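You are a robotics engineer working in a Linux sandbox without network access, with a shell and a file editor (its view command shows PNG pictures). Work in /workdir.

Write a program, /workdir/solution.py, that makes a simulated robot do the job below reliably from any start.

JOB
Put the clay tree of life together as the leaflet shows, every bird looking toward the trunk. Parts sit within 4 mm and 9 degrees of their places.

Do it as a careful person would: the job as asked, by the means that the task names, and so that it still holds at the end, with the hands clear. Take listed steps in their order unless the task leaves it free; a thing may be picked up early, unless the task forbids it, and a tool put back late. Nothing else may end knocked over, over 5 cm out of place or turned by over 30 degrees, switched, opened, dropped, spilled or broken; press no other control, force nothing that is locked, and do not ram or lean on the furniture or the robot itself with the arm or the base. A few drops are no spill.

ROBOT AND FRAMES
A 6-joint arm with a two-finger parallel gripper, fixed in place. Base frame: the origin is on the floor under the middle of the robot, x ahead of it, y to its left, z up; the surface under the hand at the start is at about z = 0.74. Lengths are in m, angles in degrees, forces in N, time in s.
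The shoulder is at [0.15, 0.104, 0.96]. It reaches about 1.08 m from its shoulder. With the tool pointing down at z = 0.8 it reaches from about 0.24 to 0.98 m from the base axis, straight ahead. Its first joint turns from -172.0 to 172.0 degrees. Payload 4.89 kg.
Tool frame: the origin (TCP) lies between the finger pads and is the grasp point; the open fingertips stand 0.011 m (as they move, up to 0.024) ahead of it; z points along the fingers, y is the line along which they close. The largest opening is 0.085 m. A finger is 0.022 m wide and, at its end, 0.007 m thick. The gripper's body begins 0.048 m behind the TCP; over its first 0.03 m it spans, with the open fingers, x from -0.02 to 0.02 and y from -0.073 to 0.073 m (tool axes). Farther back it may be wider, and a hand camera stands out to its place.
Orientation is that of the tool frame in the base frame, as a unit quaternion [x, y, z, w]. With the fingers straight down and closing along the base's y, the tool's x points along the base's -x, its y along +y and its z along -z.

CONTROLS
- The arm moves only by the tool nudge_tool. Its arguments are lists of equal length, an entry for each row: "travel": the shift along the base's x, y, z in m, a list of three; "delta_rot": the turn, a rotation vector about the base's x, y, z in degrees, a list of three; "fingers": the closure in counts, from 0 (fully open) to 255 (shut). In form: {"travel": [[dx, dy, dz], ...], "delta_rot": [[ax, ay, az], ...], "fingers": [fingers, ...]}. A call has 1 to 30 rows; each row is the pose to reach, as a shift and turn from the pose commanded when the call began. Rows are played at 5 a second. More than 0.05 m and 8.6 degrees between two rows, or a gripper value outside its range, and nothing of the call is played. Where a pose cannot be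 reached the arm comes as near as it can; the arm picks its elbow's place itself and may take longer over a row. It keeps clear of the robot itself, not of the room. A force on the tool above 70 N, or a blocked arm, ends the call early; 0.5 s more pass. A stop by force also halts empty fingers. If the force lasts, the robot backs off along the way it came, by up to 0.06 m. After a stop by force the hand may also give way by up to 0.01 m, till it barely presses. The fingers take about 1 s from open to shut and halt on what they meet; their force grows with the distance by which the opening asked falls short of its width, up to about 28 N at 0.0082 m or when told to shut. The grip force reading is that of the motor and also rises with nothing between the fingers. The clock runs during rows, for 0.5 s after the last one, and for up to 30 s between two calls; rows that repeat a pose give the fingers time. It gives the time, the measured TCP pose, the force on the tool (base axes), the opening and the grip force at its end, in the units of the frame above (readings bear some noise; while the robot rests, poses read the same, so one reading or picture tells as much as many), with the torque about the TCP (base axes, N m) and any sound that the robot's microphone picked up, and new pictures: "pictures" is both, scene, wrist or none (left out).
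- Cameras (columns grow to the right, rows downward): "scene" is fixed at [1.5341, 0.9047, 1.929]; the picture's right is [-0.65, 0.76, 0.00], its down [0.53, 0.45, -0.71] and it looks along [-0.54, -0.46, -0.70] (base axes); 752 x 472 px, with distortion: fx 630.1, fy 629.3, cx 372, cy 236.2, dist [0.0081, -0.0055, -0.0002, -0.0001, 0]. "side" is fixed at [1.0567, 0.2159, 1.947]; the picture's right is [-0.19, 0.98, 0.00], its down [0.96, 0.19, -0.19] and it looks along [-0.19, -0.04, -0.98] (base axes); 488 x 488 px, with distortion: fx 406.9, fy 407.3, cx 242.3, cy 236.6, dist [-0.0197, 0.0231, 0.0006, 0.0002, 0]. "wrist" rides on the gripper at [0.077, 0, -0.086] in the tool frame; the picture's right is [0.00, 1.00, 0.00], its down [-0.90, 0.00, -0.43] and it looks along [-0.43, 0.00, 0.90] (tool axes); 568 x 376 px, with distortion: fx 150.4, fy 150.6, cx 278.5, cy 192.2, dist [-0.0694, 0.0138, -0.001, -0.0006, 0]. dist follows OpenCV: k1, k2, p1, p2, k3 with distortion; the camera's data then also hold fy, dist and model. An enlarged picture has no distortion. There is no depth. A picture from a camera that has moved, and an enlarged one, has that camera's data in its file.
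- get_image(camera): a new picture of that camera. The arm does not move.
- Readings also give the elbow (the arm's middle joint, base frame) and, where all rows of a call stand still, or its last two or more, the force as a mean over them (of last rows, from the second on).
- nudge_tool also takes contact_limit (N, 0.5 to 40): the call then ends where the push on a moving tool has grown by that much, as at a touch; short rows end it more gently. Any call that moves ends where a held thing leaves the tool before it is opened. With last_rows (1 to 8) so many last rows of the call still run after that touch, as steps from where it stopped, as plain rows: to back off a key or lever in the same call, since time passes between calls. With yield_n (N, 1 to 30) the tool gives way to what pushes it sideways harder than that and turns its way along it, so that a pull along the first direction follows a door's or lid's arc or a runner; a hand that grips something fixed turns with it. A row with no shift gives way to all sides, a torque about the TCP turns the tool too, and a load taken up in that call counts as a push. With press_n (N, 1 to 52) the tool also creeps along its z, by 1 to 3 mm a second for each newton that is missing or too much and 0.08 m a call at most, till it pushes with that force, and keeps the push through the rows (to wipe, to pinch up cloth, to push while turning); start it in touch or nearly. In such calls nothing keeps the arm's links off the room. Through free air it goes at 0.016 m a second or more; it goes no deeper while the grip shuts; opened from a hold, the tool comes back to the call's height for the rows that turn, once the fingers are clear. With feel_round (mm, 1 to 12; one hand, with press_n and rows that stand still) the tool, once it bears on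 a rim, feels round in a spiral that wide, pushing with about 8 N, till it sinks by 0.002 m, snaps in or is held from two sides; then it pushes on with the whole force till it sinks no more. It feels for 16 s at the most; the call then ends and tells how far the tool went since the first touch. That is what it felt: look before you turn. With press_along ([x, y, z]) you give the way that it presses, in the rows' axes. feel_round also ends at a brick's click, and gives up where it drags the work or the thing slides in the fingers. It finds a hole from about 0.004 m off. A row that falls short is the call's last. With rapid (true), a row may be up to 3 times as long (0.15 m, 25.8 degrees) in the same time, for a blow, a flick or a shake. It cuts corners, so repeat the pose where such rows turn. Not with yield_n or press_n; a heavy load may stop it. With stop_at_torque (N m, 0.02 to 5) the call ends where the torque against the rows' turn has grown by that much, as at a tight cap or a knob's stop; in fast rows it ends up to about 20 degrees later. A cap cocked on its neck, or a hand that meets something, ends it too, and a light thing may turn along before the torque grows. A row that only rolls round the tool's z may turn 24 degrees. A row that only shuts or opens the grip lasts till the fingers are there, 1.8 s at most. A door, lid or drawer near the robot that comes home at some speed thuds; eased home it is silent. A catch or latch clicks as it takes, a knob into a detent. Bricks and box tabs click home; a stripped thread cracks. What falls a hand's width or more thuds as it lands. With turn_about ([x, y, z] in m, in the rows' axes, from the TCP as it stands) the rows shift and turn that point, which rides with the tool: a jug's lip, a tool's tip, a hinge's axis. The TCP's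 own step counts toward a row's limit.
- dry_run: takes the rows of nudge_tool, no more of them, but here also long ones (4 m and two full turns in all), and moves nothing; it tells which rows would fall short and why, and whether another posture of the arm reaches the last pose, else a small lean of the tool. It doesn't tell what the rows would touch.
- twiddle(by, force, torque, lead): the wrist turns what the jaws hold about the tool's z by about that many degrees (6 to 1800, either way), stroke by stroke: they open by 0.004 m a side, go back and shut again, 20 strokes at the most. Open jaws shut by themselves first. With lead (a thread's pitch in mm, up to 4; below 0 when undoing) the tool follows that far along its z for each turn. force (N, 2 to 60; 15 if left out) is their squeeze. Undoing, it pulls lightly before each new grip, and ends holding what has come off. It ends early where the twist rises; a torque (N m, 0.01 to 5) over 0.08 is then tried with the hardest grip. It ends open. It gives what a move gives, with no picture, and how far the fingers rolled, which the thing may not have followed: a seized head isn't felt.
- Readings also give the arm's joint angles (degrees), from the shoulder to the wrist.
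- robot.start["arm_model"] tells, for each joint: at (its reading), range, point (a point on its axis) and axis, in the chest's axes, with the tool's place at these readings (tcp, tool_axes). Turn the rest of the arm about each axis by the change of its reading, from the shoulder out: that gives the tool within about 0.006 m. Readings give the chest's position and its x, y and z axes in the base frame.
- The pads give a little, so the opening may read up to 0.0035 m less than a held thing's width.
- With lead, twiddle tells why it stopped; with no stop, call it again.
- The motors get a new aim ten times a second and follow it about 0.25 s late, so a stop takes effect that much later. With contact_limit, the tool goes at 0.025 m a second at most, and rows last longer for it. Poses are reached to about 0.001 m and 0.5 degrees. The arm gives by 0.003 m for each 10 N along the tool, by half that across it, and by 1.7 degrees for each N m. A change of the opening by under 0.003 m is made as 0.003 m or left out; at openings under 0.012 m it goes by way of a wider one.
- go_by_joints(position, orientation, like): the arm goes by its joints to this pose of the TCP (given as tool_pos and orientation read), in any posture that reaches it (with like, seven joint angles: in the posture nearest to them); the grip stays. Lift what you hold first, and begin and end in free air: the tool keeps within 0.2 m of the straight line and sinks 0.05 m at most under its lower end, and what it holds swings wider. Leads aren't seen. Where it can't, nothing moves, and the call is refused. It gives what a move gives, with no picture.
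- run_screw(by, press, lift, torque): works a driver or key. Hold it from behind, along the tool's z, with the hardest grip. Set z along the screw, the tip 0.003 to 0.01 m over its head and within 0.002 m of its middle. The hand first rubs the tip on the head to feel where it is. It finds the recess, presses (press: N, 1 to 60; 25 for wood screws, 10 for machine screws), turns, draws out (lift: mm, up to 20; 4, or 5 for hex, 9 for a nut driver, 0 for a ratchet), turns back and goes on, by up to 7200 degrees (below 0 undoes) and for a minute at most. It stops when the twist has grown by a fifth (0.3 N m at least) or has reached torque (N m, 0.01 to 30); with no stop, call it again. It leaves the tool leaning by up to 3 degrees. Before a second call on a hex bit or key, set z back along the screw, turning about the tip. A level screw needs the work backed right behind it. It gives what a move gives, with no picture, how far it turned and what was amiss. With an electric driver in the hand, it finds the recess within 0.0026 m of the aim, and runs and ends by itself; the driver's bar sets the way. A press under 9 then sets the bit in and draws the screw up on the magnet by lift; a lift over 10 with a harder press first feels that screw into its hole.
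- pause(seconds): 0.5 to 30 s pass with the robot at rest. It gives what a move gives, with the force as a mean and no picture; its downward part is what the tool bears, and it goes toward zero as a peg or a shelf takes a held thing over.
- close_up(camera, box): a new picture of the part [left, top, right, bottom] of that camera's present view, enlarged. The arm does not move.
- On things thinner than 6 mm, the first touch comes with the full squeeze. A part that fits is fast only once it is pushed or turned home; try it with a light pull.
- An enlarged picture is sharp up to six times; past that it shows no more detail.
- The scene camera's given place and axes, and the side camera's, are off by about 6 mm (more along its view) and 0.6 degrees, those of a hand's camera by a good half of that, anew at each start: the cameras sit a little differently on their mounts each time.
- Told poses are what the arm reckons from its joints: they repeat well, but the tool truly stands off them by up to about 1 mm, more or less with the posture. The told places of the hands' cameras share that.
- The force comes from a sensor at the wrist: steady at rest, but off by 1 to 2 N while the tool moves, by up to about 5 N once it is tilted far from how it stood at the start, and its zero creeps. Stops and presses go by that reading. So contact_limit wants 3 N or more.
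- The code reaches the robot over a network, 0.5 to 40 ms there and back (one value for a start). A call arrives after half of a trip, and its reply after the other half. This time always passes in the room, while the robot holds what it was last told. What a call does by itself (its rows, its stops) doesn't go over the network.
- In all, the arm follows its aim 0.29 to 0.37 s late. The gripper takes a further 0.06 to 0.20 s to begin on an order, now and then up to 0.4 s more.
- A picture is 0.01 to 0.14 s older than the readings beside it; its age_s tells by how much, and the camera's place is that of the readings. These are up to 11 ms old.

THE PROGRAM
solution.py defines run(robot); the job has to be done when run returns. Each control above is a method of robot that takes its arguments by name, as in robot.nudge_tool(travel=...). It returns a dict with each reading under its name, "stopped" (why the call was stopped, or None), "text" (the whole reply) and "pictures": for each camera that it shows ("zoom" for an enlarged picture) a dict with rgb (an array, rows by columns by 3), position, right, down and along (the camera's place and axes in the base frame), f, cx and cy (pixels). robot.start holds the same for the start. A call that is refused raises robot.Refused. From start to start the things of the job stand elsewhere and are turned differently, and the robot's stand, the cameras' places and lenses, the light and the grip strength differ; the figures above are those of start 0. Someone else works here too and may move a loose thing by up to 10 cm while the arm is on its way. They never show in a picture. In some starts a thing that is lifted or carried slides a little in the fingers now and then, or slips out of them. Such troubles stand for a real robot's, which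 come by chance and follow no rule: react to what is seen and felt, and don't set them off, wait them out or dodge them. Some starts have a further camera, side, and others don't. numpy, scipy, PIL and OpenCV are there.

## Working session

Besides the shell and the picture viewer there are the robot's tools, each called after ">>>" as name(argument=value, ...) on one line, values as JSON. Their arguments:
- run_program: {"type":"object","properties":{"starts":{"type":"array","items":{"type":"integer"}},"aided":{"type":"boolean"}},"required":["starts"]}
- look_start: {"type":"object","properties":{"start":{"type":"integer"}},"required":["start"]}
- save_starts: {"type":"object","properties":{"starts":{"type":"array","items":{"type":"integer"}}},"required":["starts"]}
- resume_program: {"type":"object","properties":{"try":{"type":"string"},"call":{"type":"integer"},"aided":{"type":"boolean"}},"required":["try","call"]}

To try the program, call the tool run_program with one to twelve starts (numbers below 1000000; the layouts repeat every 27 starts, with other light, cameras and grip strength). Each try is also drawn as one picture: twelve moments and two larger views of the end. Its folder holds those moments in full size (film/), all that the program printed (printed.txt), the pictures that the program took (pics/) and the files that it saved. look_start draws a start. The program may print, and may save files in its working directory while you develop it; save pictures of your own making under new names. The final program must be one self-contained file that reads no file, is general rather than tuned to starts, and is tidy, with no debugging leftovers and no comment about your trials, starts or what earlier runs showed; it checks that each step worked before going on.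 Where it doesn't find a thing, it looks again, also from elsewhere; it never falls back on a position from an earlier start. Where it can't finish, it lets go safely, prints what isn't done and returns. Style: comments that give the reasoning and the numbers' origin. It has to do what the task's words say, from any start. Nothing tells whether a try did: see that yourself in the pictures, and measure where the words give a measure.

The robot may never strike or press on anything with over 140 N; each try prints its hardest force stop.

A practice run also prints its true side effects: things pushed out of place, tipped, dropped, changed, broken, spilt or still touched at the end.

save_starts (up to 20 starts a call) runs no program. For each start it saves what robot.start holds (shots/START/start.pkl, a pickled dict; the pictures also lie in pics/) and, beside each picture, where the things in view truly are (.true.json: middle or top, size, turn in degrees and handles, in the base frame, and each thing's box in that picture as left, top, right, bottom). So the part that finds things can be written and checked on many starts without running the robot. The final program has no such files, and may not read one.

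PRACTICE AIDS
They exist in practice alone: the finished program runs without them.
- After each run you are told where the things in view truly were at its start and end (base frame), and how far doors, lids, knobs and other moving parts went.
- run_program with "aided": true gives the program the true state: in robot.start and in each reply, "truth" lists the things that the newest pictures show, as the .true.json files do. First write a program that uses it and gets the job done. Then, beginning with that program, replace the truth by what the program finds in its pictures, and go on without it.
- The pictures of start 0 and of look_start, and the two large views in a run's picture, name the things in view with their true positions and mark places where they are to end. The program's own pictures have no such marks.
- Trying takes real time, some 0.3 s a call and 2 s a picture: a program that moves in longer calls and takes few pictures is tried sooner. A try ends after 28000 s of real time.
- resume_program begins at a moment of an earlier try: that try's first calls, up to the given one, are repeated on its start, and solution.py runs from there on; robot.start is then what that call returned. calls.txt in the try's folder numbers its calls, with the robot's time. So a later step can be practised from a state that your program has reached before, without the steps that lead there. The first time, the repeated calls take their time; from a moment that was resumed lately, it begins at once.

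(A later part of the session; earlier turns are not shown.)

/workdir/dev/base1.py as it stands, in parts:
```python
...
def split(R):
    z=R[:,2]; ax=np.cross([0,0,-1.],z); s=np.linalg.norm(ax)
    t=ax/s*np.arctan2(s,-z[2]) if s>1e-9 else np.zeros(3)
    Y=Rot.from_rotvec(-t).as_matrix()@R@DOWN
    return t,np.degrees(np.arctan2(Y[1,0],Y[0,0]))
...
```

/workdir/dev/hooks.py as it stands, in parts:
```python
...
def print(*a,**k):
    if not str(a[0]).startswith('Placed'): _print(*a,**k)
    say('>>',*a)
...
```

View /tmp/m.png

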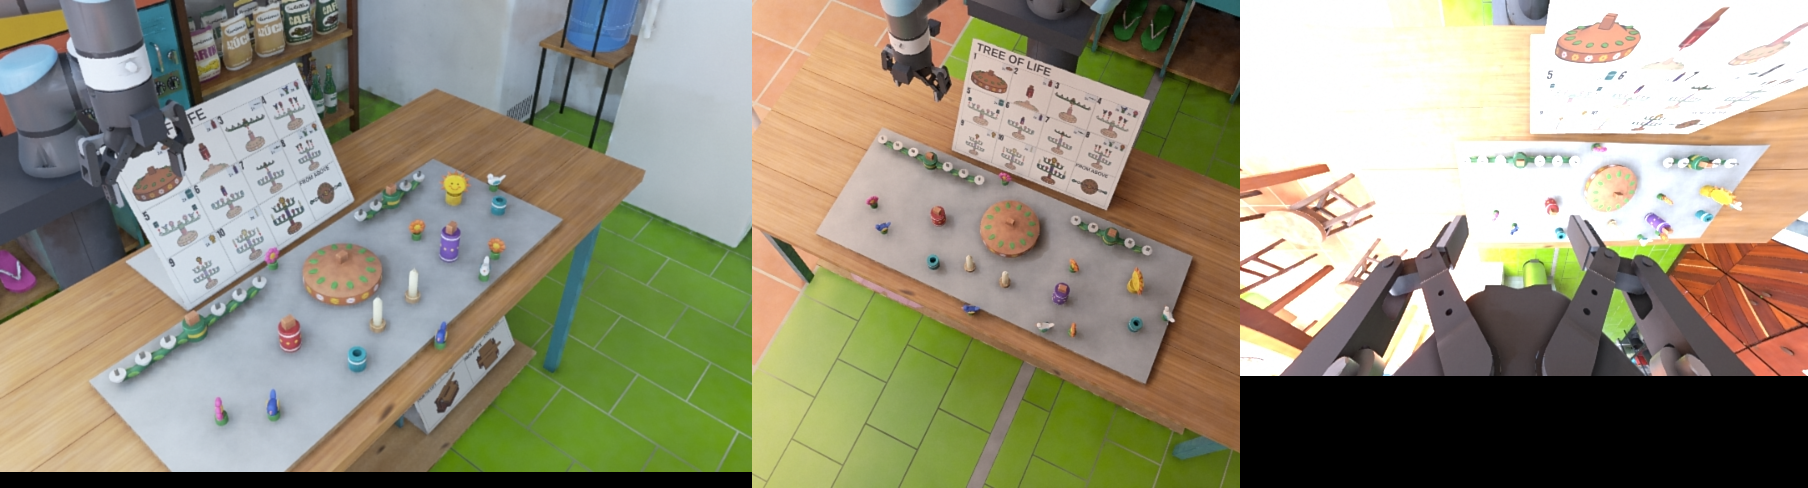

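>>> save_starts(starts=[1080,1081,1082,1083,1084,1085,1086,1087,1088,1089,1090,1091,1092,1093,1094,1095,1096,1097,1098,1099])

```text
shots/1080: start.pkl, pics/000_scene.true.json, pics/000_wrist.true.json, pics/000_side.true.json
shots/1081: start.pkl, pics/000_scene.true.json, pics/000_wrist.true.json, pics/000_side.true.json
shots/1082: start.pkl, pics/000_scene.true.json, pics/000_wrist.true.json, pics/000_side.true.json
shots/1083: start.pkl, pics/000_scene.true.json, pics/000_wrist.true.json, pics/000_side.true.json
shots/1084: start.pkl, pics/000_scene.true.json, pics/000_wrist.true.json, pics/000_side.true.json
shots/1085: start.pkl, pics/000_scene.true.json, pics/000_wrist.true.json, pics/000_side.true.json
shots/1086: start.pkl, pics/000_scene.true.json, pics/000_wrist.true.json, pics/000_side.true.json
shots/1087: start.pkl, pics/000_scene.true.json, pics/000_wrist.true.json, pics/000_side.true.json
shots/1088: start.pkl, pics/000_scene.true.json, pics/000_wrist.true.json, pics/000_side.true.json
shots/1089: start.pkl, pics/000_scene.true.json, pics/000_wrist.true.json, pics/000_side.true.json
shots/1090: start.pkl, pics/000_scene.true.json, pics/000_wrist.true.json, pics/000_side.true.json
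shots/1091: start.pkl, pics/000_scene.true.json, pics/000_wrist.true.json, pics/000_side.true.json
shots/1092: start.pkl, pics/000_scene.true.json, pics/000_wrist.true.json, pics/000_side.true.json
shots/1093: start.pkl, pics/000_scene.true.json, pics/000_wrist.true.json, pics/000_side.true.json
shots/1094: start.pkl, pics/000_scene.true.json, pics/000_wrist.true.json, pics/000_side.true.json
shots/1095: start.pkl, pics/000_scene.true.json, pics/000_wrist.true.json, pics/000_side.true.json
shots/1096: start.pkl, pics/000_scene.true.json, pics/000_wrist.true.json, pics/000_side.true.json
shots/1097: start.pkl, pics/000_scene.true.json, pics/000_wrist.true.json, pics/000_side.true.json
shots/1098: start.pkl, pics/000_scene.true.json, pics/000_wrist.true.json, pics/000_side.true.json
shots/1099: start.pkl, pics/000_scene.true.json, pics/000_wrist.true.json, pics/000_side.true.json
```

>>> save_starts(starts=[1107,1108,1109,1110,1111,1112,1113,1114,1115,1116,1117,1118,1119,1120,1121,1122,1128,1129,1130,1131])

```text
shots/1107: start.pkl, pics/000_scene.true.json, pics/000_wrist.true.json, pics/000_side.true.json
shots/1108: start.pkl, pics/000_scene.true.json, pics/000_wrist.true.json, pics/000_side.true.json
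shots/1109: start.pkl, pics/000_scene.true.json, pics/000_wrist.true.json, pics/000_side.true.json
shots/1110: start.pkl, pics/000_scene.true.json, pics/000_wrist.true.json, pics/000_side.true.json
shots/1111: start.pkl, pics/000_scene.true.json, pics/000_wrist.true.json, pics/000_side.true.json
shots/1112: start.pkl, pics/000_scene.true.json, pics/000_wrist.true.json, pics/000_side.true.json
shots/1113: start.pkl, pics/000_scene.true.json, pics/000_wrist.true.json, pics/000_side.true.json
shots/1114: start.pkl, pics/000_scene.true.json, pics/000_wrist.true.json, pics/000_side.true.json
shots/1115: start.pkl, pics/000_scene.true.json, pics/000_wrist.true.json, pics/000_side.true.json
shots/1116: start.pkl, pics/000_scene.true.json, pics/000_wrist.true.json, pics/000_side.true.json
shots/1117: start.pkl, pics/000_scene.true.json, pics/000_wrist.true.json, pics/000_side.true.json
shots/1118: start.pkl, pics/000_scene.true.json, pics/000_wrist.true.json, pics/000_side.true.json
shots/1119: start.pkl, pics/000_scene.true.json, pics/000_wrist.true.json, pics/000_side.true.json
shots/1120: start.pkl, pics/000_scene.true.json, pics/000_wrist.true.json, pics/000_side.true.json
shots/1121: start.pkl, pics/000_scene.true.json, pics/000_wrist.true.json, pics/000_side.true.json
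shots/1122: start.pkl, pics/000_scene.true.json, pics/000_wrist.true.json, pics/000_side.true.json
shots/1128: start.pkl, pics/000_scene.true.json, pics/000_wrist.true.json, pics/000_side.true.json
shots/1129: start.pkl, pics/000_scene.true.json, pics/000_wrist.true.json, pics/000_side.true.json
shots/1130: start.pkl, pics/000_scene.true.json, pics/000_wrist.true.json, pics/000_side.true.json
shots/1131: start.pkl, pics/000_scene.true.json, pics/000_wrist.true.json, pics/000_side.true.json
```

>>> save_starts(starts=[21,48,75,102,129,156,183,210,237,264,291,318,345,372,399,426,453,480,507,534])

```text
shots/21: start.pkl, pics/000_scene.true.json, pics/000_wrist.true.json, pics/000_side.true.json
shots/48: start.pkl, pics/000_scene.true.json, pics/000_wrist.true.json, pics/000_side.true.json
shots/75: start.pkl, pics/000_scene.true.json, pics/000_wrist.true.json, pics/000_side.true.json
shots/102: start.pkl, pics/000_scene.true.json, pics/000_wrist.true.json, pics/000_side.true.json
shots/129: start.pkl, pics/000_scene.true.json, pics/000_wrist.true.json, pics/000_side.true.json
shots/156: start.pkl, pics/000_scene.true.json, pics/000_wrist.true.json, pics/000_side.true.json
shots/183: start.pkl, pics/000_scene.true.json, pics/000_wrist.true.json, pics/000_side.true.json
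shots/210: start.pkl, pics/000_scene.true.json, pics/000_wrist.true.json, pics/000_side.true.json
shots/237: start.pkl, pics/000_scene.true.json, pics/000_wrist.true.json, pics/000_side.true.json
shots/264: start.pkl, pics/000_scene.true.json, pics/000_wrist.true.json, pics/000_side.true.json
shots/291: start.pkl, pics/000_scene.true.json, pics/000_wrist.true.json, pics/000_side.true.json
shots/318: start.pkl, pics/000_scene.true.json, pics/000_wrist.true.json, pics/000_side.true.json
shots/345: start.pkl, pics/000_scene.true.json, pics/000_wrist.true.json, pics/000_side.true.json
shots/372: start.pkl, pics/000_scene.true.json, pics/000_wrist.true.json, pics/000_side.true.json
shots/399: start.pkl, pics/000_scene.true.json, pics/000_wrist.true.json, pics/000_side.true.json
shots/426: start.pkl, pics/000_scene.true.json, pics/000_wrist.true.json, pics/000_side.true.json
shots/453: start.pkl, pics/000_scene.true.json, pics/000_wrist.true.json, pics/000_side.true.json
shots/480: start.pkl, pics/000_scene.true.json, pics/000_wrist.true.json, pics/000_side.true.json
shots/507: start.pkl, pics/000_scene.true.json, pics/000_wrist.true.json, pics/000_side.true.json
shots/534: start.pkl, pics/000_scene.true.json, pics/000_wrist.true.json, pics/000_side.true.json
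```

```bash
cd /workdir; cat > dev/t_expo2.py <<'E'
import glob,cv2,numpy as np,sys
R=[]
for d in glob.glob('/workdir/shots/*'):
    o=[]
    for n in ('wrist','scene','side'):
        w=cv2.imread(f'{d}/pics/000_{n}.png')
        o.append((round(w.mean()),round(float((w.max(2)>=253).mean()),2)) if w is not None else (0,0))
    R.append((o,d.split('/')[-1]))
print(len(R))
for k in range(3):
    S=[r for r in sorted(R,key=lambda r:-r[0][k][0]) if r[0][k][0]]
    print([(r[1],r[0][k]) for r in S[:8]],'...',[(r[1],r[0][k]) for r in S[-5:]])
print([(r[1],r[0][0]) for r in R if int(r[1])%27==21])
E
python dev/t_expo2.py
```

```text
114
[('183', (198, 0.57)), ('399', (153, 0.28)), ('55', (145, 0.07)), ('92', (144, 0.1)), ('111', (143, 0.07)), ('1082', (142, 0.0)), ('114', (142, 0.02)), ('318', (138, 0.0))] ... [('85', (96, 0.0)), ('116', (93, 0.0)), ('91', (92, 0.0)), ('1092', (90, 0.0)), ('372', (77, 0.0))]
[('426', (160, 0.2)), ('129', (157, 0.18)), ('110', (156, 0.03)), ('119', (153, 0.13)), ('1108', (152, 0.0)), ('32', (152, 0.04)), ('1090', (151, 0.0)), ('291', (150, 0.02))] ... [('94', (107, 0.0)), ('1084', (106, 0.0)), ('112', (104, 0.0)), ('102', (103, 0.0)), ('85', (93, 0.0))]
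[('1113', (156, 0.07)), ('62', (152, 0.05)), ('11', (151, 0.1)), ('1082', (145, 0.0)), ('1090', (145, 0.0)), ('54', (144, 0.0)), ('1107', (144, 0.0)), ('291', (144, 0.0))] ... [('85', (107, 0.0)), ('116', (107, 0.0)), ('7', (102, 0.0)), ('84', (99, 0.0)), ('1110', (99, 0.0))]
[('75', (103, 0.0)), ('1128', (109, 0.0)), ('399', (153, 0.28)), ('102', (119, 0.04)), ('345', (118, 0.04)), ('318', (138, 0.0)), ('372', (77, 0.0)), ('264', (115, 0.0)), ('21', (113, 0.0)), ('156', (116, 0.0)), ('48', (124, 0.0)), ('210', (110, 0.0)), ('507', (109, 0.0)), ('534', (116, 0.04)), ('237', (117, 0.0)), ('291', (112, 0.0)), ('426', (117, 0.0)), ('183', (198, 0.57)), ('129', (105, 0.0)), ('453', (102, 0.0)), ('480', (110, 0.0))]
```

```bash
cd /workdir; python - <<'E'
import cv2,numpy as np
ids=[183,399,372,102,55,92,111,1092,1082]
a=[]
for i in ids:
    w=cv2.imread(f'shots/{i}/pics/000_wrist.png'); w=cv2.resize(w,(568,376)); cv2.putText(w,str(i),(5,20),0,0.7,(255,0,255),2); a.append(w)
cv2.imwrite('/tmp/m.png',np.vstack([np.hstack(a[k:k+3]) for k in (0,3,6)]))
E
```

```text
(no output)
```

View /tmp/m.png

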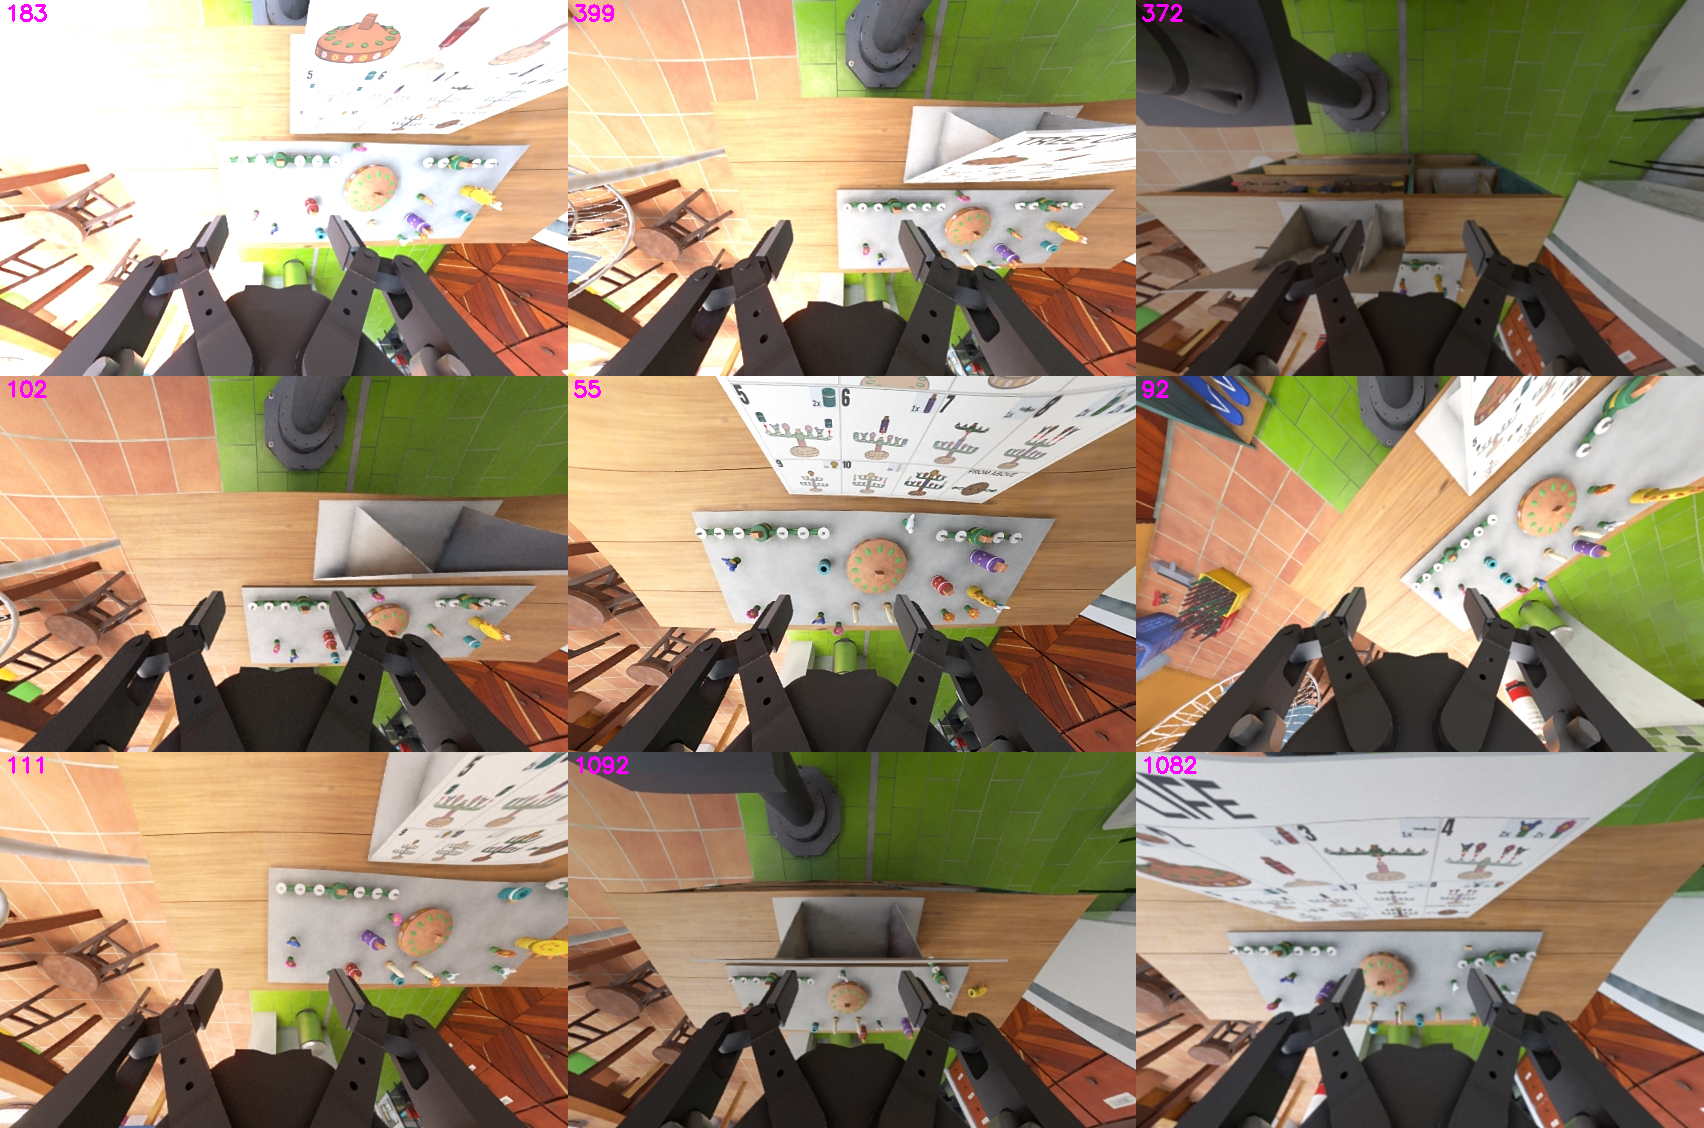

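```bash
cd /workdir/dev; cat p6_plan.py
```

```text
# ---------------------------------------------------------------------------
# Planning: clearances, routes, viewpoints and grasps
# ---------------------------------------------------------------------------

LIFT = 90 * MM  # clears the tallest loose part (79 mm), wherever it may have been moved to
SNUG = 1.5 * MM  # the least clearance beside the fingers: the arm's 1 mm, and the error of a fit


class Room:
    """Clearances between the robot and the things in a scene."""

    CAP = 22 * MM  # more room than this is all the same

    def __init__(self, scene, shoulder, *skip):
        self.scene, self.shoulder = scene, shoulder
        shapes = scene.shapes(*skip)
        # The leaflet is measured less well than the parts, so a copy 3 mm before it pads it.
        shapes += [(shape, place @ pose((0, -2 * MM, 2 * MM))) for shape, place in scene.screens()]
        self.cloud = np.vstack([apply(place, shape.points) for shape, place in shapes]).astype(np.float32)
        self.cloud = self.cloud[np.argsort(-self.cloud[:, 2])]
        self.depths, self.known = -self.cloud[:, 2], {}

    def above(self, height):
        return self.cloud[:np.searchsorted(self.depths, np.float32(-height))]

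    def around(self, shape, place):
        """The points that come near a shape's box, in the shape's frame."""
        points = self.above(apply(place, shape.centre + CORNERS * (shape.high - shape.centre))[:, 2].min() - self.CAP)
        local = apply(np.float32(inverse(place)), points)
        x, y, z = (abs(local - shape.centre) < shape.high - shape.centre + self.CAP).T
        return local[x & y & z]

    def for_arm(self, posture):
        """The links' clearance. As their model is rough, the last 15 mm count for a third."""
        gaps = [posture.links[3:, :, 2].min() - 0.06 - self.scene.level]
        for (start, end), (shares, radii) in zip(posture.links, posture.PROFILES):
            radii = np.multiply(radii, MM) + self.scene.caution
            points = self.above(min(start[2], end[2]) - radii.max() - self.CAP - 10 * MM) - start
            share = np.clip(points @ (end - start) / np.sum((end - start) ** 2), 0, 1)
            distances = np.sqrt(((points - share[:, None] * (end - start)) ** 2).sum(1))
            gaps.append((distances - np.interp(share, shares, radii)).min(initial=1))
        return max(min(gaps) - 10 * MM, min(gaps) / 3)

    def clearance(self, tool, opening, held=None):
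        """The least clearance at a pose. `held` is the shape in the hand and its pose in the tool frame."""
        hand = hand_shape(round(opening / MM))
        corners = apply(tool, hand.corners)
        # The ground's level is well known, and brushing it does no harm: it gets 2 mm of grace.
        gap = min((corners[:, 2] - self.scene.ground(corners, -3 * MM)).min() + 2 * MM, self.CAP)
        if gap > 0:
            gap = min(gap, hand.gap(self.around(hand, tool)))
        if gap > 0:
            gap = min(gap, self.for_arm(Posture(tool, self.shoulder)))
        if gap > 0 and held:
            shape, points = held[0], self.around(held[0], tool @ held[1])
            outside = np.maximum(np.maximum(shape.low - points, points - shape.high), 0)
            gap = min(gap, np.linalg.norm(outside, axis=1).min(initial=1))
        return gap

    def at(self, tool, opening, held=None):
        """The clearance at a pose to work in: below 0 if the arm cannot take it with ease."""
        return self.clearance(tool, opening, held) if Posture(tool, self.shoulder).valid else -1

    def along(self, tool, opening, way):
        """The least clearance between a pose and the end of a shift from it."""
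        key = np.round(np.r_[tool[:3].ravel(), opening, way] * 2000).astype(int).tobytes()
            gap = self.CAP
            for share in (0, 1, 0.1, 0.22, 0.38, 0.56, 0.77):
                if gap >= SNUG:
                    gap = min(gap, self.at(shifted(tool, way * share), opening))
            self.known[key] = gap

    def lowest(self, tool, opening, held=None):
        """The height over the board of the lowest point of the hand and its load."""
        heights = [apply(tool, hand_shape(round(opening / MM)).corners)[:, 2].min()]
        heights += [apply(tool @ held[1], held[0].points[::5])[:, 2].min()] if held else []
        return min(heights) - self.scene.level

    def arches(self, start, goal, opening, held):
        """Free paths of closely spaced poses from start to goal, the lowest first. The joints move
        evenly, which keeps them in range, while the path is raised: by lifting the shoulder,
        which suits a stretched arm, or straight up, which suits a folded one."""
        first, last = (Posture(tool, self.shoulder).angles for tool in (start, goal))
        ends = [0.7 * self.clearance(tool, opening, held) - 0.5 * MM for tool in (start, goal)]
        floor = min([self.lowest(tool, opening, held) for tool in (start, goal)] + [LIFT]) - 6 * MM
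        share = np.linspace(0, 1, 121)[:, None]
        level, arch = first + (last - first) * share ** 2 * (3 - 2 * share), np.sin(np.pi * share)
        for degrees, metres in ((0, 0), (2, 0), (5, 0), (9, 0), (0, 0.08), (14, 0), (0, 0.14), (20, 0),
                                (0, 0.2), (28, 0), (0, 0.28), (38, 0), (50, 0)):
            path = [shifted(tool_at(angles, self.shoulder), rise)
                    for angles, rise in zip(level - arch * (0, degrees, 0, 0, 0, 0), arch * Z * metres)]
            if metres and not all(Posture(tool, self.shoulder).valid for tool in path[10:-10:10]):
                continue
            gone = np.cumsum([0] + [np.dot(apart(a, b), (1, 2 * MM)) for a, b in zip(path, path[1:])])
            # Near its ends a path may be as tight as they are.
            need = np.minimum(np.minimum(ends[0] + 0.15 * gone, ends[1] + 0.15 * (gone[-1] - gone)), 20 * MM)
            checks = np.unique(gone // (15 * MM), return_index=True)[1][1:]
            checks = checks[np.argsort(checks % 7)]  # out of order, a blocked stretch is met sooner
            if all(self.lowest(path[i], opening, held) > floor
                   and self.clearance(path[i], opening, held) > max(need[i], 0) for i in checks):
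                yield path

    def routes(self, start, goal, opening, held):
        """Free paths from start to goal, if need be by way of poses above or behind both ends."""
        def ways(tool):
            yield tool
            least = min(self.clearance(tool, opening, held), SNUG) - 0.1 * MM
            back = unit(Z + unit(self.shoulder - tool[:3, 3]))
            for way in (0.05 * Z, 0.13 * Z, -0.08 * tool[:3, 2], 0.1 * back):
                if (self.at(shifted(tool, way), opening, held) > SNUG and
                        all(self.clearance(shifted(tool, way * k / 5), opening, held) > least for k in range(1, 5))):
                    yield shifted(tool, way)

        for first in ways(start):
            for last in ways(goal):
                for path in self.arches(first, last, opening, held):
                    yield path + [goal]

    def viewpoints(self, point, distance, azimuth, zenith, camera, opening):
        """Tool poses from which the point is in sight, nearest to a wanted direction first.
        The point is put 18 degrees off the tool's axis: there the fingers do not hide it."""
        options = [(abs(turned) / 45 + abs(lean - zenith) / 15 + 2 * abs(scale - 1), turned, lean, scale)
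                   for turned in range(-165, 181, 15) for lean in range(5, 61, 5) for scale in (1, 1.2, 1.45)]
        for _, turned, lean, scale in sorted(options):
            frame = rotation(Z * (azimuth + turned + 180))
            axes, toward_eye = frame @ rotation(Y * (18 - lean)) @ DOWN, frame @ rotation(Y * -lean) @ Z
            tool = pose(point + toward_eye * distance * scale - axes @ camera, axes)
            if self.lowest(tool, opening) > LIFT and self.at(tool, opening) > 15 * MM:
                yield tool


class Grasp:
    """A pose of the tool in a part's frame. The tool is turned by `azimuth` about the part's
    axis and pitched about its own y; a pitch above 0 raises the camera's side."""

    def __init__(self, shape, hold, azimuth, pitch, depth, aside, cost):
        height, _, width, _, _, self.manner = hold
        axes = rotation(Z * azimuth) @ rotation(Y * pitch) @ DOWN
        self.shape, self.width, self.azimuth, self.pitch, self.cost = shape, width * MM, azimuth, pitch, cost
        self.tool = pose(Z * height * MM - axes @ (aside * MM, 0, tip_length(self.width) - depth * MM), axes)
        # On the tree the camera has to look down on the joint, not along the bough.
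        self.for_tree = self.manner == FIRM and -15 <= pitch <= 40

    @property
    def overlap(self):
        """How far the fingers reach along the part, from its nearest point to their tips."""
        return tip_length(self.width) - apply(inverse(self.tool), self.shape.points)[:, 2].min()

    def holds_at(self, width):
        """Whether the fingers, shut to this width, may have the part as planned. The pads give,
        so the width may read some millimetres too little."""
        return 0.7 * self.width - MM < width < self.opening - 6 * MM

    def opening(self):
        """The opening that passes the part with 4.5 mm to spare on each side; None if the
        hand would meet the part anywhere but at the hold."""
        points = apply(inverse(self.tool), self.shape.points)
        if self.manner != SWIVEL:
            shut = hand_shape(round(self.width / MM) + 3)
            return self.width + 9 * MM if shut.gap(points) > 0.5 * MM else None
        x, y = abs(points[:, :2].T)
        passed = (points[:, 2] < tip_length(self.width)) & (x < 30 * MM) & (y < self.width / 2 + 16 * MM)
        return max(2 * y[passed].max(), self.width) + 9 * MM


@functools.lru_cache(None)
def grasps(kind, sideways=False):
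    """All grasps of a kind, the best first: along its axis, or across it to shift a part that
    lies, and in the middle of the pads. A corner of the pads keeps a pitched hand off the ground."""
    found = []
    for hold in kind.holds:
        _, depth, _, directions, cost, manner = hold
        azimuths = sorted({(side * d + back) % 360 for d in directions for side in (1, -1) for back in (0, 180)})
        leans = range(-70, 71, 10)
        pitches = [(0, lean) for lean in leans]
        if sideways:
            pitches = [(side, lean) for side in (90, -90) for lean in leans if manner != SWIVEL]
        for azimuth, (side, lean) in itertools.product(azimuths, pitches):
            pads = [(depth, 0, 0)]
            if sideways or abs(lean) > 15:
                pads += [(4, 0, 0.4), (4, 4, 0.6), (4, -4, 0.6), (3, 7.5, 1), (3, -7.5, 1)]
            found += [Grasp(kind.shape, hold, azimuth, side + lean, deep, aside, cost + abs(lean) / 30 + extra)
                      for deep, aside, extra in pads]
    return sorted(found, key=lambda grasp: grasp.cost)


@functools.lru_cache(None)
def tugs(kind):
    """Grasps of a lying part by the rim of its base, with the corners of the pads. They keep
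    the arm about 10 mm higher than any that could lift it."""
    base = kind.shape.points[kind.shape.points[:, 2] < 3 * MM]
    hold = (2, 0, 2 * base[:, 1].max() / MM, ANY, 0, TUG)
    return [Grasp(kind.shape, hold, azimuth, side * (90 + lean), 0, -7.5 * side, lean / 30)
            for lean in range(20, 51, 5) for azimuth in range(0, 360, 5) for side in (1, -1)]


class Snatch(Grasp):
    """A pinch that takes no heed of the part's axes."""

    def __init__(self, shape, tool, width, cost):
        self.shape, self.tool, self.width, self.cost = shape, tool, width, cost
        self.manner, self.azimuth, self.pitch = PINCH, 0, 0


def snatches(thing):
    """Grasps from about above of a part that has fallen anyhow, the best first: wherever the
    pads meet it face on, and at two spots so nearly opposite that friction holds it."""
    shape, found = thing.shape, []
    leans = [(0, 0)] + list(itertools.product((12, 24, 36, 48), range(0, 360, 30)))
    for (lean, toward), roll in itertools.product(leans, range(0, 180, 10)):
        axes = thing.place[:3, :3].T @ rotation(rotation(Z * toward) @ Y * lean) @ rotation(Z * roll) @ DOWN
        points = (shape.points - shape.centre) @ axes / MM
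        for aside, tips in itertools.product(range(-48, 49, 8), (-3, 3, 9)):
            swept = points[(abs(points[:, 0] - aside) < PAD_WIDTH / MM / 2) & (points[:, 2] < tips)]
            if len(swept) < 30:
                continue
            left, right = (swept[side * swept[:, 1] > (side * swept[:, 1]).max() - 0.5].mean(0) for side in (-1, 1))
            width, middle = right[1] - left[1], (left + right) / 2
            if (8 < width < 70 and angle(right - left, Y) < 12 and max(left[2], right[2]) < tips - 3
                    and abs(middle[0] - aside) < 7):
                tcp = np.array([aside * MM, middle[1] * MM, tips * MM - tip_length(width * MM)])
                found += [Snatch(shape, pose(shape.centre + axes @ tcp, axes) @ turn(Z, back), width * MM,
                                 (lean + abs(middle[0]) + angle(right - left, Y)) / 30) for back in (0, 180)]
    return sorted(found, key=lambda grasp: grasp.cost)


class Move:
    """How a thing gets to a goal pose: the grasp, and the way out of its present place."""

    def __init__(self, cost, thing, grasp, way, goal):
        self.cost, self.thing, self.grasp, self.way, self.goal = cost, thing, grasp, way, goal


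def crowding(gap):
    """The cost of a clearance; none from 4 mm on."""
    return np.inf if gap < SNUG else max(4 - gap / MM, 0) * 0.6


class Planner:
    """Plans moves of one thing. Costs are on one scale: a pitch of 30 degrees costs 1, as does
    a clearance of 2.3 mm, and a roll of the wrist next to nothing."""

    def __init__(self, scene, shoulder, thing):
        self.scene, self.shoulder, self.thing = scene, shoulder, thing
        self.with_it, self.without = Room(scene, shoulder), Room(scene, shoulder, thing)

    def access(self, grasp):
        """(cost, way) of getting at the thing: from straight above or, if something hangs
        over it, along the fingers."""
        if self.thing is self.scene.held:
            return 0, Z * LIFT
        tool = self.thing.place @ grasp.tool
        if not Posture(tool, self.shoulder).valid or grasp.opening is None:
            return np.inf, None
        shut = self.without.at(tool, grasp.width)
        ways = [(0, Z * (LIFT + self.scene.level - self.scene.ground(self.thing.centre, 10 * MM)))]
        if shut < SNUG:
            return np.inf, None
        if angle(tool[:3, 2], -Z) > 15:
            ways.append((2, 0.11 * unit(Z * 0.2 - tool[:3, 2])))
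        for extra, way in ways:
            gap = min(shut, self.with_it.along(tool, grasp.opening, way))
            held = (self.thing.shape, inverse(grasp.tool))
            if gap >= SNUG and self.without.at(shifted(tool, way), grasp.width, held) > SNUG:
                return extra + crowding(gap), way
        return np.inf, None

    def best(self, options, goals, rise=lambda grasp: LIFT, limit=np.inf):
        """The cheapest move, or None. `goals` gives the (cost, pose) pairs open to a grasp."""
        best = None
        for grasp in options:
            if grasp.cost >= limit:
                break
            cost, way = self.access(grasp)
            if way is None:
                continue
            roll = Posture(self.thing.place @ grasp.tool, self.shoulder).angles[5]
            cost += grasp.cost + abs(roll) / 900
            for extra, goal in goals(grasp):
                tool = goal @ grasp.tool
                total = cost + extra + abs(Posture(tool, self.shoulder).angles[5] - roll) / 900
                if total < limit:
                    gap = self.without.along(tool, grasp.opening, Z * rise(grasp))
                    total += crowding(min(gap, self.without.at(tool, grasp.width)) if gap >= SNUG else gap)
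                if total < limit:
                    best, limit = Move(total, self.thing, grasp, way, goal), total - 0.05
        return best

    def onto_tree(self, slot):
        """A move straight into the slot. The goal is given as a pose on the tree as it stands."""
        kind, seat = self.thing.kind, slot.seat()
        outward = (seat - self.scene.foot.place)[:3, 3] * (slot.lever > 0)

        def goals(grasp):
            first = 0 if kind.symmetry else -grasp.azimuth  # a round part goes on with the fingers beside the bough
            places = [seat @ turn(Z, first + back) for back in range(0, 360, kind.symmetry or 180)]
            # From the trunk's side the camera sees less of the joint.
            return [(0.3 * ((place @ grasp.tool)[:2, 0] @ outward[:2] < 0), place) for place in places]

        return self.best([g for g in grasps(kind) if g.for_tree], goals, lambda grasp: hover_height(kind, grasp), 3.5)

    def free_spots(self, radius, count):
        """Places on the board with room all round, in easy reach even when the tree stands complete."""
        grid = pixel_grid((-0.38, -0.12), (0.39, 0.13), 0.02).reshape(-1, 2)  # 40 mm inside the board's edge
        points = apply(self.scene.board, np.insert(grid, 2, 0, 1))
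        free = self.footprints.query(points[:, :2])[0]
        x, y, _ = abs(apply(inverse(self.scene.foot.place), points).T)
        beside_tree = np.hypot(np.maximum(x - 0.15, 0), y)  # the long bough with its cups spans 0.3 m
        reach = np.linalg.norm((points - self.shoulder)[:, :2], axis=1)
        merit = (np.minimum(free - radius, 0.05) + np.minimum(beside_tree, 0.13) / 2 - np.maximum(reach - 0.72, 0) / 3
                 - np.linalg.norm(points - self.thing.centre, axis=1) / 50)
        spots = []
        for i in np.argsort(-merit):
            if (free[i] > radius + 12 * MM and beside_tree[i] > 0.065 and len(spots) < count
                    and all(np.linalg.norm(points[i] - other) > 0.07 for other in spots)
                    and self.in_the_end.for_arm(Posture(pose(points[i] + Z * 0.03, DOWN), self.shoulder)) > SNUG):
                spots.append(points[i])
        return spots

    def in_the_end(self):
        root = Slot('foot', None, 0, 0, 0)
        root.thing = self.scene.foot
        tree = [Thing(slot.kind, slot.seat()) for slot in leaflet_steps(root)]
        return Room(self.scene.later(self.scene.things, tree), self.shoulder)

    def footprints(self):
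        return cKDTree(self.without.cloud[::3, :2])

    def places(self, attitude):
        """(cost, pose) pairs for the thing in this attitude at the free spots, turned every way.
        A bough is too long for a free circle, so there its whole outline is tried."""
        shape, found = self.thing.shape, []
        points = apply(attitude, shape.points)
        middle = np.r_[apply(attitude, shape.centre)[:2], points[:, 2].min()]
        radius = np.linalg.norm((points - middle)[:, :2], axis=1).max()
        long = radius > 0.1
        for rank, spot in enumerate(self.free_spots(0.02, 8) if long else self.free_spots(round(radius, 3), 4)):
            for yaw in range(0, 360, 15 if long else 45):
                place = pose(spot) @ turn(Z, yaw) @ shifted(attitude, -middle)
                if not long or self.footprints.query(apply(place, shape.points[::7])[:, :2])[0].min() > 12 * MM:
                    found.append((rank / 10, place))
        return found

    def onto_board(self):
        """A move that stands the thing upright at a free spot, to be taken anew from there.
        The hand cannot turn it right over in one go, so one that is upside down is laid on its side."""
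        inverted = self.thing.tilt > 150
        goals = functools.lru_cache(None)(lambda azimuth: self.places(turn(Y, 90 * inverted) @ turn(Z, -azimuth)))
        return self.best(grasps(self.thing.kind, inverted), lambda grasp: goals(grasp.azimuth))

    def out_of_hand(self, move):
        """A move that ends a broken-off one at a free spot."""
        return self.best([move.grasp], lambda grasp: self.places(pose(axes=move.goal[:3, :3])))

    def turned_over_board(self):
        """A move that lays a lying thing down again where, and turned so that, it can be stood up."""
        thing = self.thing
        for _, goal in self.places(pose(axes=thing.place[:3, :3]))[:16 if thing.lies else 0]:
            move = self.best(grasps(thing.kind, True), lambda grasp: [(0, goal)])
            if move:
                there = Thing(thing.kind, goal)
                if Planner(self.scene.later([thing], [there]), self.shoulder, there).onto_board():
                    return move
        return None

    def drawn_nearer(self):
        """A move that slides a lying thing 40 mm toward the arm, clear of others and of the board's edge."""
        thing, ground = self.thing, self.scene.ground
        points = apply(thing.place, thing.shape.points[::5])
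        toward = unit((self.shoulder - thing.centre) * (1, 1, 0))
        ways = [rotation(Z * turned) @ toward * 0.04 for turned in (0, 25, -25, 50, -50)]
        goals = [(0, shifted(thing.place, way)) for way in ways
                 if self.footprints.query((points + way)[:, :2])[0].min() > 15 * MM
                 and np.all(ground(points + way, -10 * MM) <= ground(points).max())]
        return self.best(tugs(thing.kind), lambda grasp: goals) if thing.lies else None

    def snatched_away(self):
        """A move that gets the thing, by any grasp at all, to a free spot."""
        goals = self.places(pose(axes=self.thing.place[:3, :3]))
        return self.best(snatches(self.thing), lambda grasp: goals)

    SURE_PLANS = (onto_board, turned_over_board, drawn_nearer)  # a snatch is the last resort

    def hindrances(self):
        """For each move that would be open if the thing were alone, the loose things that bar it."""
        others = [other for other in self.scene.loose() if other is not self.thing]

        def beside(*some):
            return Planner(self.scene.later(others, some), self.shoulder, self.thing)

        for move in filter(None, (plan(beside()) for plan in (*self.SURE_PLANS, Planner.snatched_away))):
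            yield [other for other in others if beside(other).access(move.grasp)[1] is None]

    def grasp_cost(self, limit):
        """The cost of the cheapest way to take hold of the thing, up to a limit."""
        for grasp in grasps(self.thing.kind):
            if grasp.cost < limit:
                limit = min(limit, grasp.cost + self.access(grasp)[0])
        return limit


def hover_height(kind, grasp):
    """How far over its seat a part waits: above its neighbours (45 mm), and so high that
    the fingers are clear of it when they come back there."""
    return max(52 * MM, kind.shape.high[2] - apply(grasp.tool, Z * tip_length(grasp.width))[2] + 14 * MM)
```

```bash
cd /workdir/dev; cat t_plan.py; cat t_z.py; cat t_w.py; cat p4_body.py
```

```text
from core import *
SH=np.array([0.06,0,0.96])
D=pickle.load(open('scenes.pkl','rb'))
class FakeArm:
    shoulder=SH; width=0.085; has_leant=False
    aim=pose((0.55,0,1.12),DOWN)
    def can_follow(s,path):
        return all((lambda a:a[1]>-12 and a[2]>6)(Posture(p,SH).angles) for p in path[::4])
    def prepare_fingers(s,o): s.width=o
    def follow(s,path,pace=0): s.aim=s.tool=path[-1]
class Dry(Job):
    def __init__(s,b,lf,th):
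        s.arm=FakeArm(); s.scene=Scene(b); s.scene.leaflet=lf; s.scene.things=[Thing(KINDS[k],p) for k,p in th]
        s.root=Slot('foot',None,0,0,0); s.steps=leaflet_steps(s.root); s.register(s.root,s.scene.foot); s.stocktaking={x for x in s.steps if 'trunk' in x.kind.name}; s.move=s.grip=None; s.t0=time.time()
    def say(s,tag,m):
        g=m.grasp; dt=time.time()-s.t0; s.t0=time.time()
        if tag!='TREE' or m.cost>1.5 or dt>6: sys.stdout.write(f'  {tag} {m.thing.kind.name} ({s.due().kind.name}) c={m.cost:.1f} az={g.azimuth} p={g.pitch} w={g.width*1000:.0f} m={g.manner} tilt={m.thing.tilt:.0f} {np.round(apply(inverse(s.scene.board),m.thing.centre)[:2],2)}>{np.round(apply(inverse(s.scene.board),m.goal[:3,3])[:2],2)} {dt:.1f}s\n')
    def take(s,m):
        s.go(shifted(m.thing.place@m.grasp.tool,m.way),m.grasp.opening)
        s.scene.things.remove(m.thing); s.scene.held=m.thing; s.grip=inverse(m.grasp.tool); s.move=m; s.arm.width=m.grasp.width; return True
    def drop(s,m,h):
        s.arm.aim=shifted(m.goal@m.grasp.tool,Z*h); s.arm.width=m.grasp.opening; s.scene.held=None; s.scene.things.append(m.thing)
    def set_down(s,m):
        s.go(shifted(m.goal@m.grasp.tool,Z*LIFT)); s.say('BOARD',m); s.drop(m,LIFT); m.thing.place=m.goal
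    def slide(s,m):
        s.say('SLIDE',m); s.drop(m,LIFT); m.thing.place=m.goal
    def mount(s,m,slot):
        h=hover_height(m.thing.kind,m.grasp); tool=m.goal@m.grasp.tool
        if not (m.grasp.pitch>0 and s.travel(shifted(tool,tool[:3,2]*h/tool[2,2]))): s.go(shifted(tool,Z*h))
        s.say('TREE',m); s.drop(m,h); m.thing.place=slot.seat(); s.register(slot,m.thing)
    def audit(s): return []
    def true_up(s): return False
import core
core.print=lambda *a:None
if __name__=='__main__':
  for k in map(int,sys.argv[1:]):
    print('--- layout',k,flush=True); J=Dry(*D[k])
    try:
        for _ in range(60):
            if J.due(): J.advance(J.due())
    except (GiveUp,Mishap) as e: print('  FAILED',e,J.due().kind.name)
from t_syn import *
import collections
def top(sc,path,mark=None):
    im=np.full((700,1300,3),235,np.uint8); ib=inverse(sc.board)
    def px(p): q=apply(ib,p); return np.int32(np.c_[650-q[:,0]*1100,300+q[:,1]*1100])
    cv2.polylines(im,[px(apply(sc.board,[(-.42,-.165,0),(.42,-.165,0),(.42,.165,0),(-.42,.165,0)]))],True,(0,0,0))
    for s,p in sc.shapes():
        P=apply(p,s.points)
        for q,z in zip(px(P),P[:,2]): cv2.circle(im,tuple(map(int,q)),1,(int(np.clip((z-0.74)*1000,0,255)),90,200) if s is not LEAFLET else (200,200,200),-1)
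    for t in sc.loose(): cv2.putText(im,t.kind.name,tuple(map(int,px(t.centre[None])[0]+(10,-14))),0,0.4,(0,0,0))
    a=px(np.array([SH,sc.foot.centre])); cv2.line(im,tuple(map(int,a[0])),tuple(map(int,a[1])),(0,160,0))
    cv2.imwrite(path,im)
if __name__=='__main__':
  for seed in map(int,sys.argv[1:]):
    J=dry(seed,True); sc=J.scene; top(sc,'/tmp/m.png')
    for t in sc.loose(J.due().kind):
      P=Planner(sc,SH,t); print(t.kind.name,apply(inverse(sc.board),t.centre),np.linalg.norm((t.centre-SH)[:2]),t.shifts,len(P.free_spots(0.03,4)))
      for name,gs in (('along',grasps(t.kind)),('side',grasps(t.kind,True)),('snatch',snatches(t))):
        C=collections.Counter(); ex=[]
        for g in gs:
            tool=t.place@g.tool
            if angle(tool[:3,2],-Z)>80: continue
            po=Posture(tool,SH)
            if not po.valid: C['invalid']+=1; continue
            if g.opening is None: C['no opening']+=1; continue
            hand=hand_shape(round(g.width/MM)); cs=apply(tool,hand.corners)
            if (cs[:,2]-sc.ground(cs,-3*MM)).min()+2*MM<SNUG: C['ground']+=1; continue
            if P.without.for_arm(po)<SNUG: C['arm']+=1; ex.append(P.without.for_arm(po)); continue
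            if P.without.at(tool,g.width)<SNUG: C['hand']+=1; continue
            if P.access(g)[1] is None: C['way']+=1; continue
            C['OK']+=1
        print('   ',name,len(gs),dict(C),ex and round(max(ex)*1000,1))
from t_syn import *
for s in map(int,sys.argv[1:]): dry(s,True)


# ---------------------------------------------------------------------------
# The robot's own body
# ---------------------------------------------------------------------------

DOWN = np.diag([-1.0, 1, -1])  # fingers down, the camera on the robot's side
PAD_WIDTH = 22 * MM
# Widths (mm) that the empty fingers read at some closures (counts).
CLOSURES, WIDTHS = (255, 215, 170, 130, 100, 0), (0, 13.1, 28.5, 41.7, 52.0, 85.1)


def knuckle(opening):
    """Where (y, z in mm) a finger hangs on its 57.5 mm link, which swings as the hand shuts."""
    y = opening / MM / 2 + 7.5
    return np.array([y, np.sqrt(57.5 ** 2 - (y - 13.2) ** 2) - 77.5])


def tip_length(opening):
    """How far the fingertips stand ahead of the TCP."""
    return (knuckle(opening)[1] + 44.5) * MM


def bar(start, end, width, thickness):
    """A link of the hand between two (y, z) points."""
    start, end = np.r_[0, start], np.r_[0, end]
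    along = unit(end - start)
    axes = np.c_[X * width, np.cross(along, X) * thickness, end - start + along * thickness * 0.8] / 2
    return [(BLOCK, 'black', (start + end) / 2, axes, (0, 0))]


@functools.lru_cache(None)
def hand_shape(millimetres):
    """The gripper at an opening, in the tool frame: its told sizes, and its links as the
    cameras show them."""
    joint = knuckle(millimetres * MM)
    swung = np.arctan2(37, 44) - np.arctan2(joint[0] - 13.2, joint[1] + 77.5)
    pivot = np.array([30.6, -83.5])
    crank = pivot + 31.8 * np.array([np.cos(swung - 0.13), np.sin(swung - 0.13)])
    heel = joint + (18, -6.5)
    links = [(joint + (-4, 9.6), joint + (-4, 41.7), 22, 7), (joint + (2.5, 2), joint + (2.5, 35), 14, 7.5),
             (joint, heel, 28, 13), (heel, joint + (3, 13), 14, 9), ((13.2, -77.5), joint, 35, 13),
             (crank, heel, 28, 14), (pivot, crank, 27, 14), ((33, -84), (9, -56), 30, 18)]
    solids = [solid for start, end, width, thickness in links for side in ((1, 1), (-1, 1))
              for solid in bar(np.multiply(start, side), np.multiply(end, side), width, thickness)]
    solids += block('black', (-24, -40, -100), (24, 40, -78)) + block('black', (-38, -38, -150), (38, 38, -99))
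    # A box on one side of the body; on the other the camera and its bracket.
    solids += block('black', (-54, -17, -127), (-31, 17, -85))
    solids += [(BLOCK, 'black', np.array([82.0, 0, -102]), rotation(Y * -25.5) * 12.5, (0, 0))]
    solids += [(BLOCK, 'black', np.array([54.0, 0, -116]), rotation(Y * -23) * (20, 8, 6), (0, 0))]
    return Shape(solids)


class Posture:
    """The arm's joint angles and links for a tool pose, with the elbow up. The lengths are
    those of the arm model: 0.425 and 0.392 m for the long links, then 0.134 m sideways,
    0.1 m on, and 0.242 m along the tool."""

    # Each link's radius (mm) at shares of its length: thin tubes between thick joint housings.
    PROFILES = [((0, 0.15, 0.3, 0.62, 0.87), (82, 80, 56, 56, 82)), ((0,), (60,)),
                ((0.16, 0.33, 0.76, 1), (58, 38, 38, 62)), ((0, 0.5, 0.75), (64, 58, 43)), ((0,), (43,)), ((0,), (42,))]

    def __init__(self, tool, shoulder):
        z = tool[:3, 2]
        wrist = tool[:3, 3] - 0.242 * z - shoulder
        pan = np.arctan2(wrist[1], wrist[0]) - np.arcsin(0.134 / max(np.hypot(*wrist[:2]), 0.135))
        ahead, side = np.array([np.cos(pan), np.sin(pan), 0]), np.array([-np.sin(pan), np.cos(pan), 0])
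        pitch = np.arctan2(z @ ahead, -z[2])
        on, across = ahead * np.cos(pitch) + Z * np.sin(pitch), np.arcsin(np.clip(z @ side, -1, 1))
        end = wrist - 0.134 * side - 0.1 * on
        bend = np.arccos(np.clip((end @ end - 0.425 ** 2 - 0.392 ** 2) / (2 * 0.425 * 0.392), -1, 1))
        lift = np.arctan2(end @ ahead, end[2]) - np.arctan2(0.392 * np.sin(bend), 0.425 + 0.392 * np.cos(bend))
        roll = np.arctan2(tool[:3, 1] @ on, -tool[:3, 0] @ on)
        self.angles = np.degrees([pan, lift, bend, pitch, across, roll])
        # This keeps it off the joints' stops, the stretched elbow and the wrist's singular line.
        self.valid = np.all(abs(self.angles - (0, 10, 82, 0, 0, 0)) < (160, 85, 63, 80, 66, 169))
        elbow = 0.425 * (ahead * np.sin(lift) + Z * np.cos(lift))
        self.links = shoulder + np.array([
            (0.138 * side, elbow + 0.138 * side), (elbow, elbow + 0.1 * side),
            (elbow + 0.007 * side, end + 0.007 * side), (end - 0.005 * side, end + 0.134 * side),
            (wrist - 0.125 * on, wrist), (wrist - 0.025 * z, wrist + 0.09 * z)])


def tool_at(angles, shoulder):
    """The tool pose for a Posture's angles."""
    pan, lift, bend, pitch, across, roll = angles
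    wrist = turn(Z, pan) @ turn(Y, lift) @ pose((0, 0.134, 0.425)) @ turn(Y, bend) @ pose((0, 0, 0.392))
    wrist = wrist @ turn(Y, -lift - bend - pitch) @ pose((0.1, 0, 0)) @ turn(X, across)
    return shifted(wrist @ pose((0, 0, -0.242), DOWN) @ turn(Z, roll), shoulder)
```

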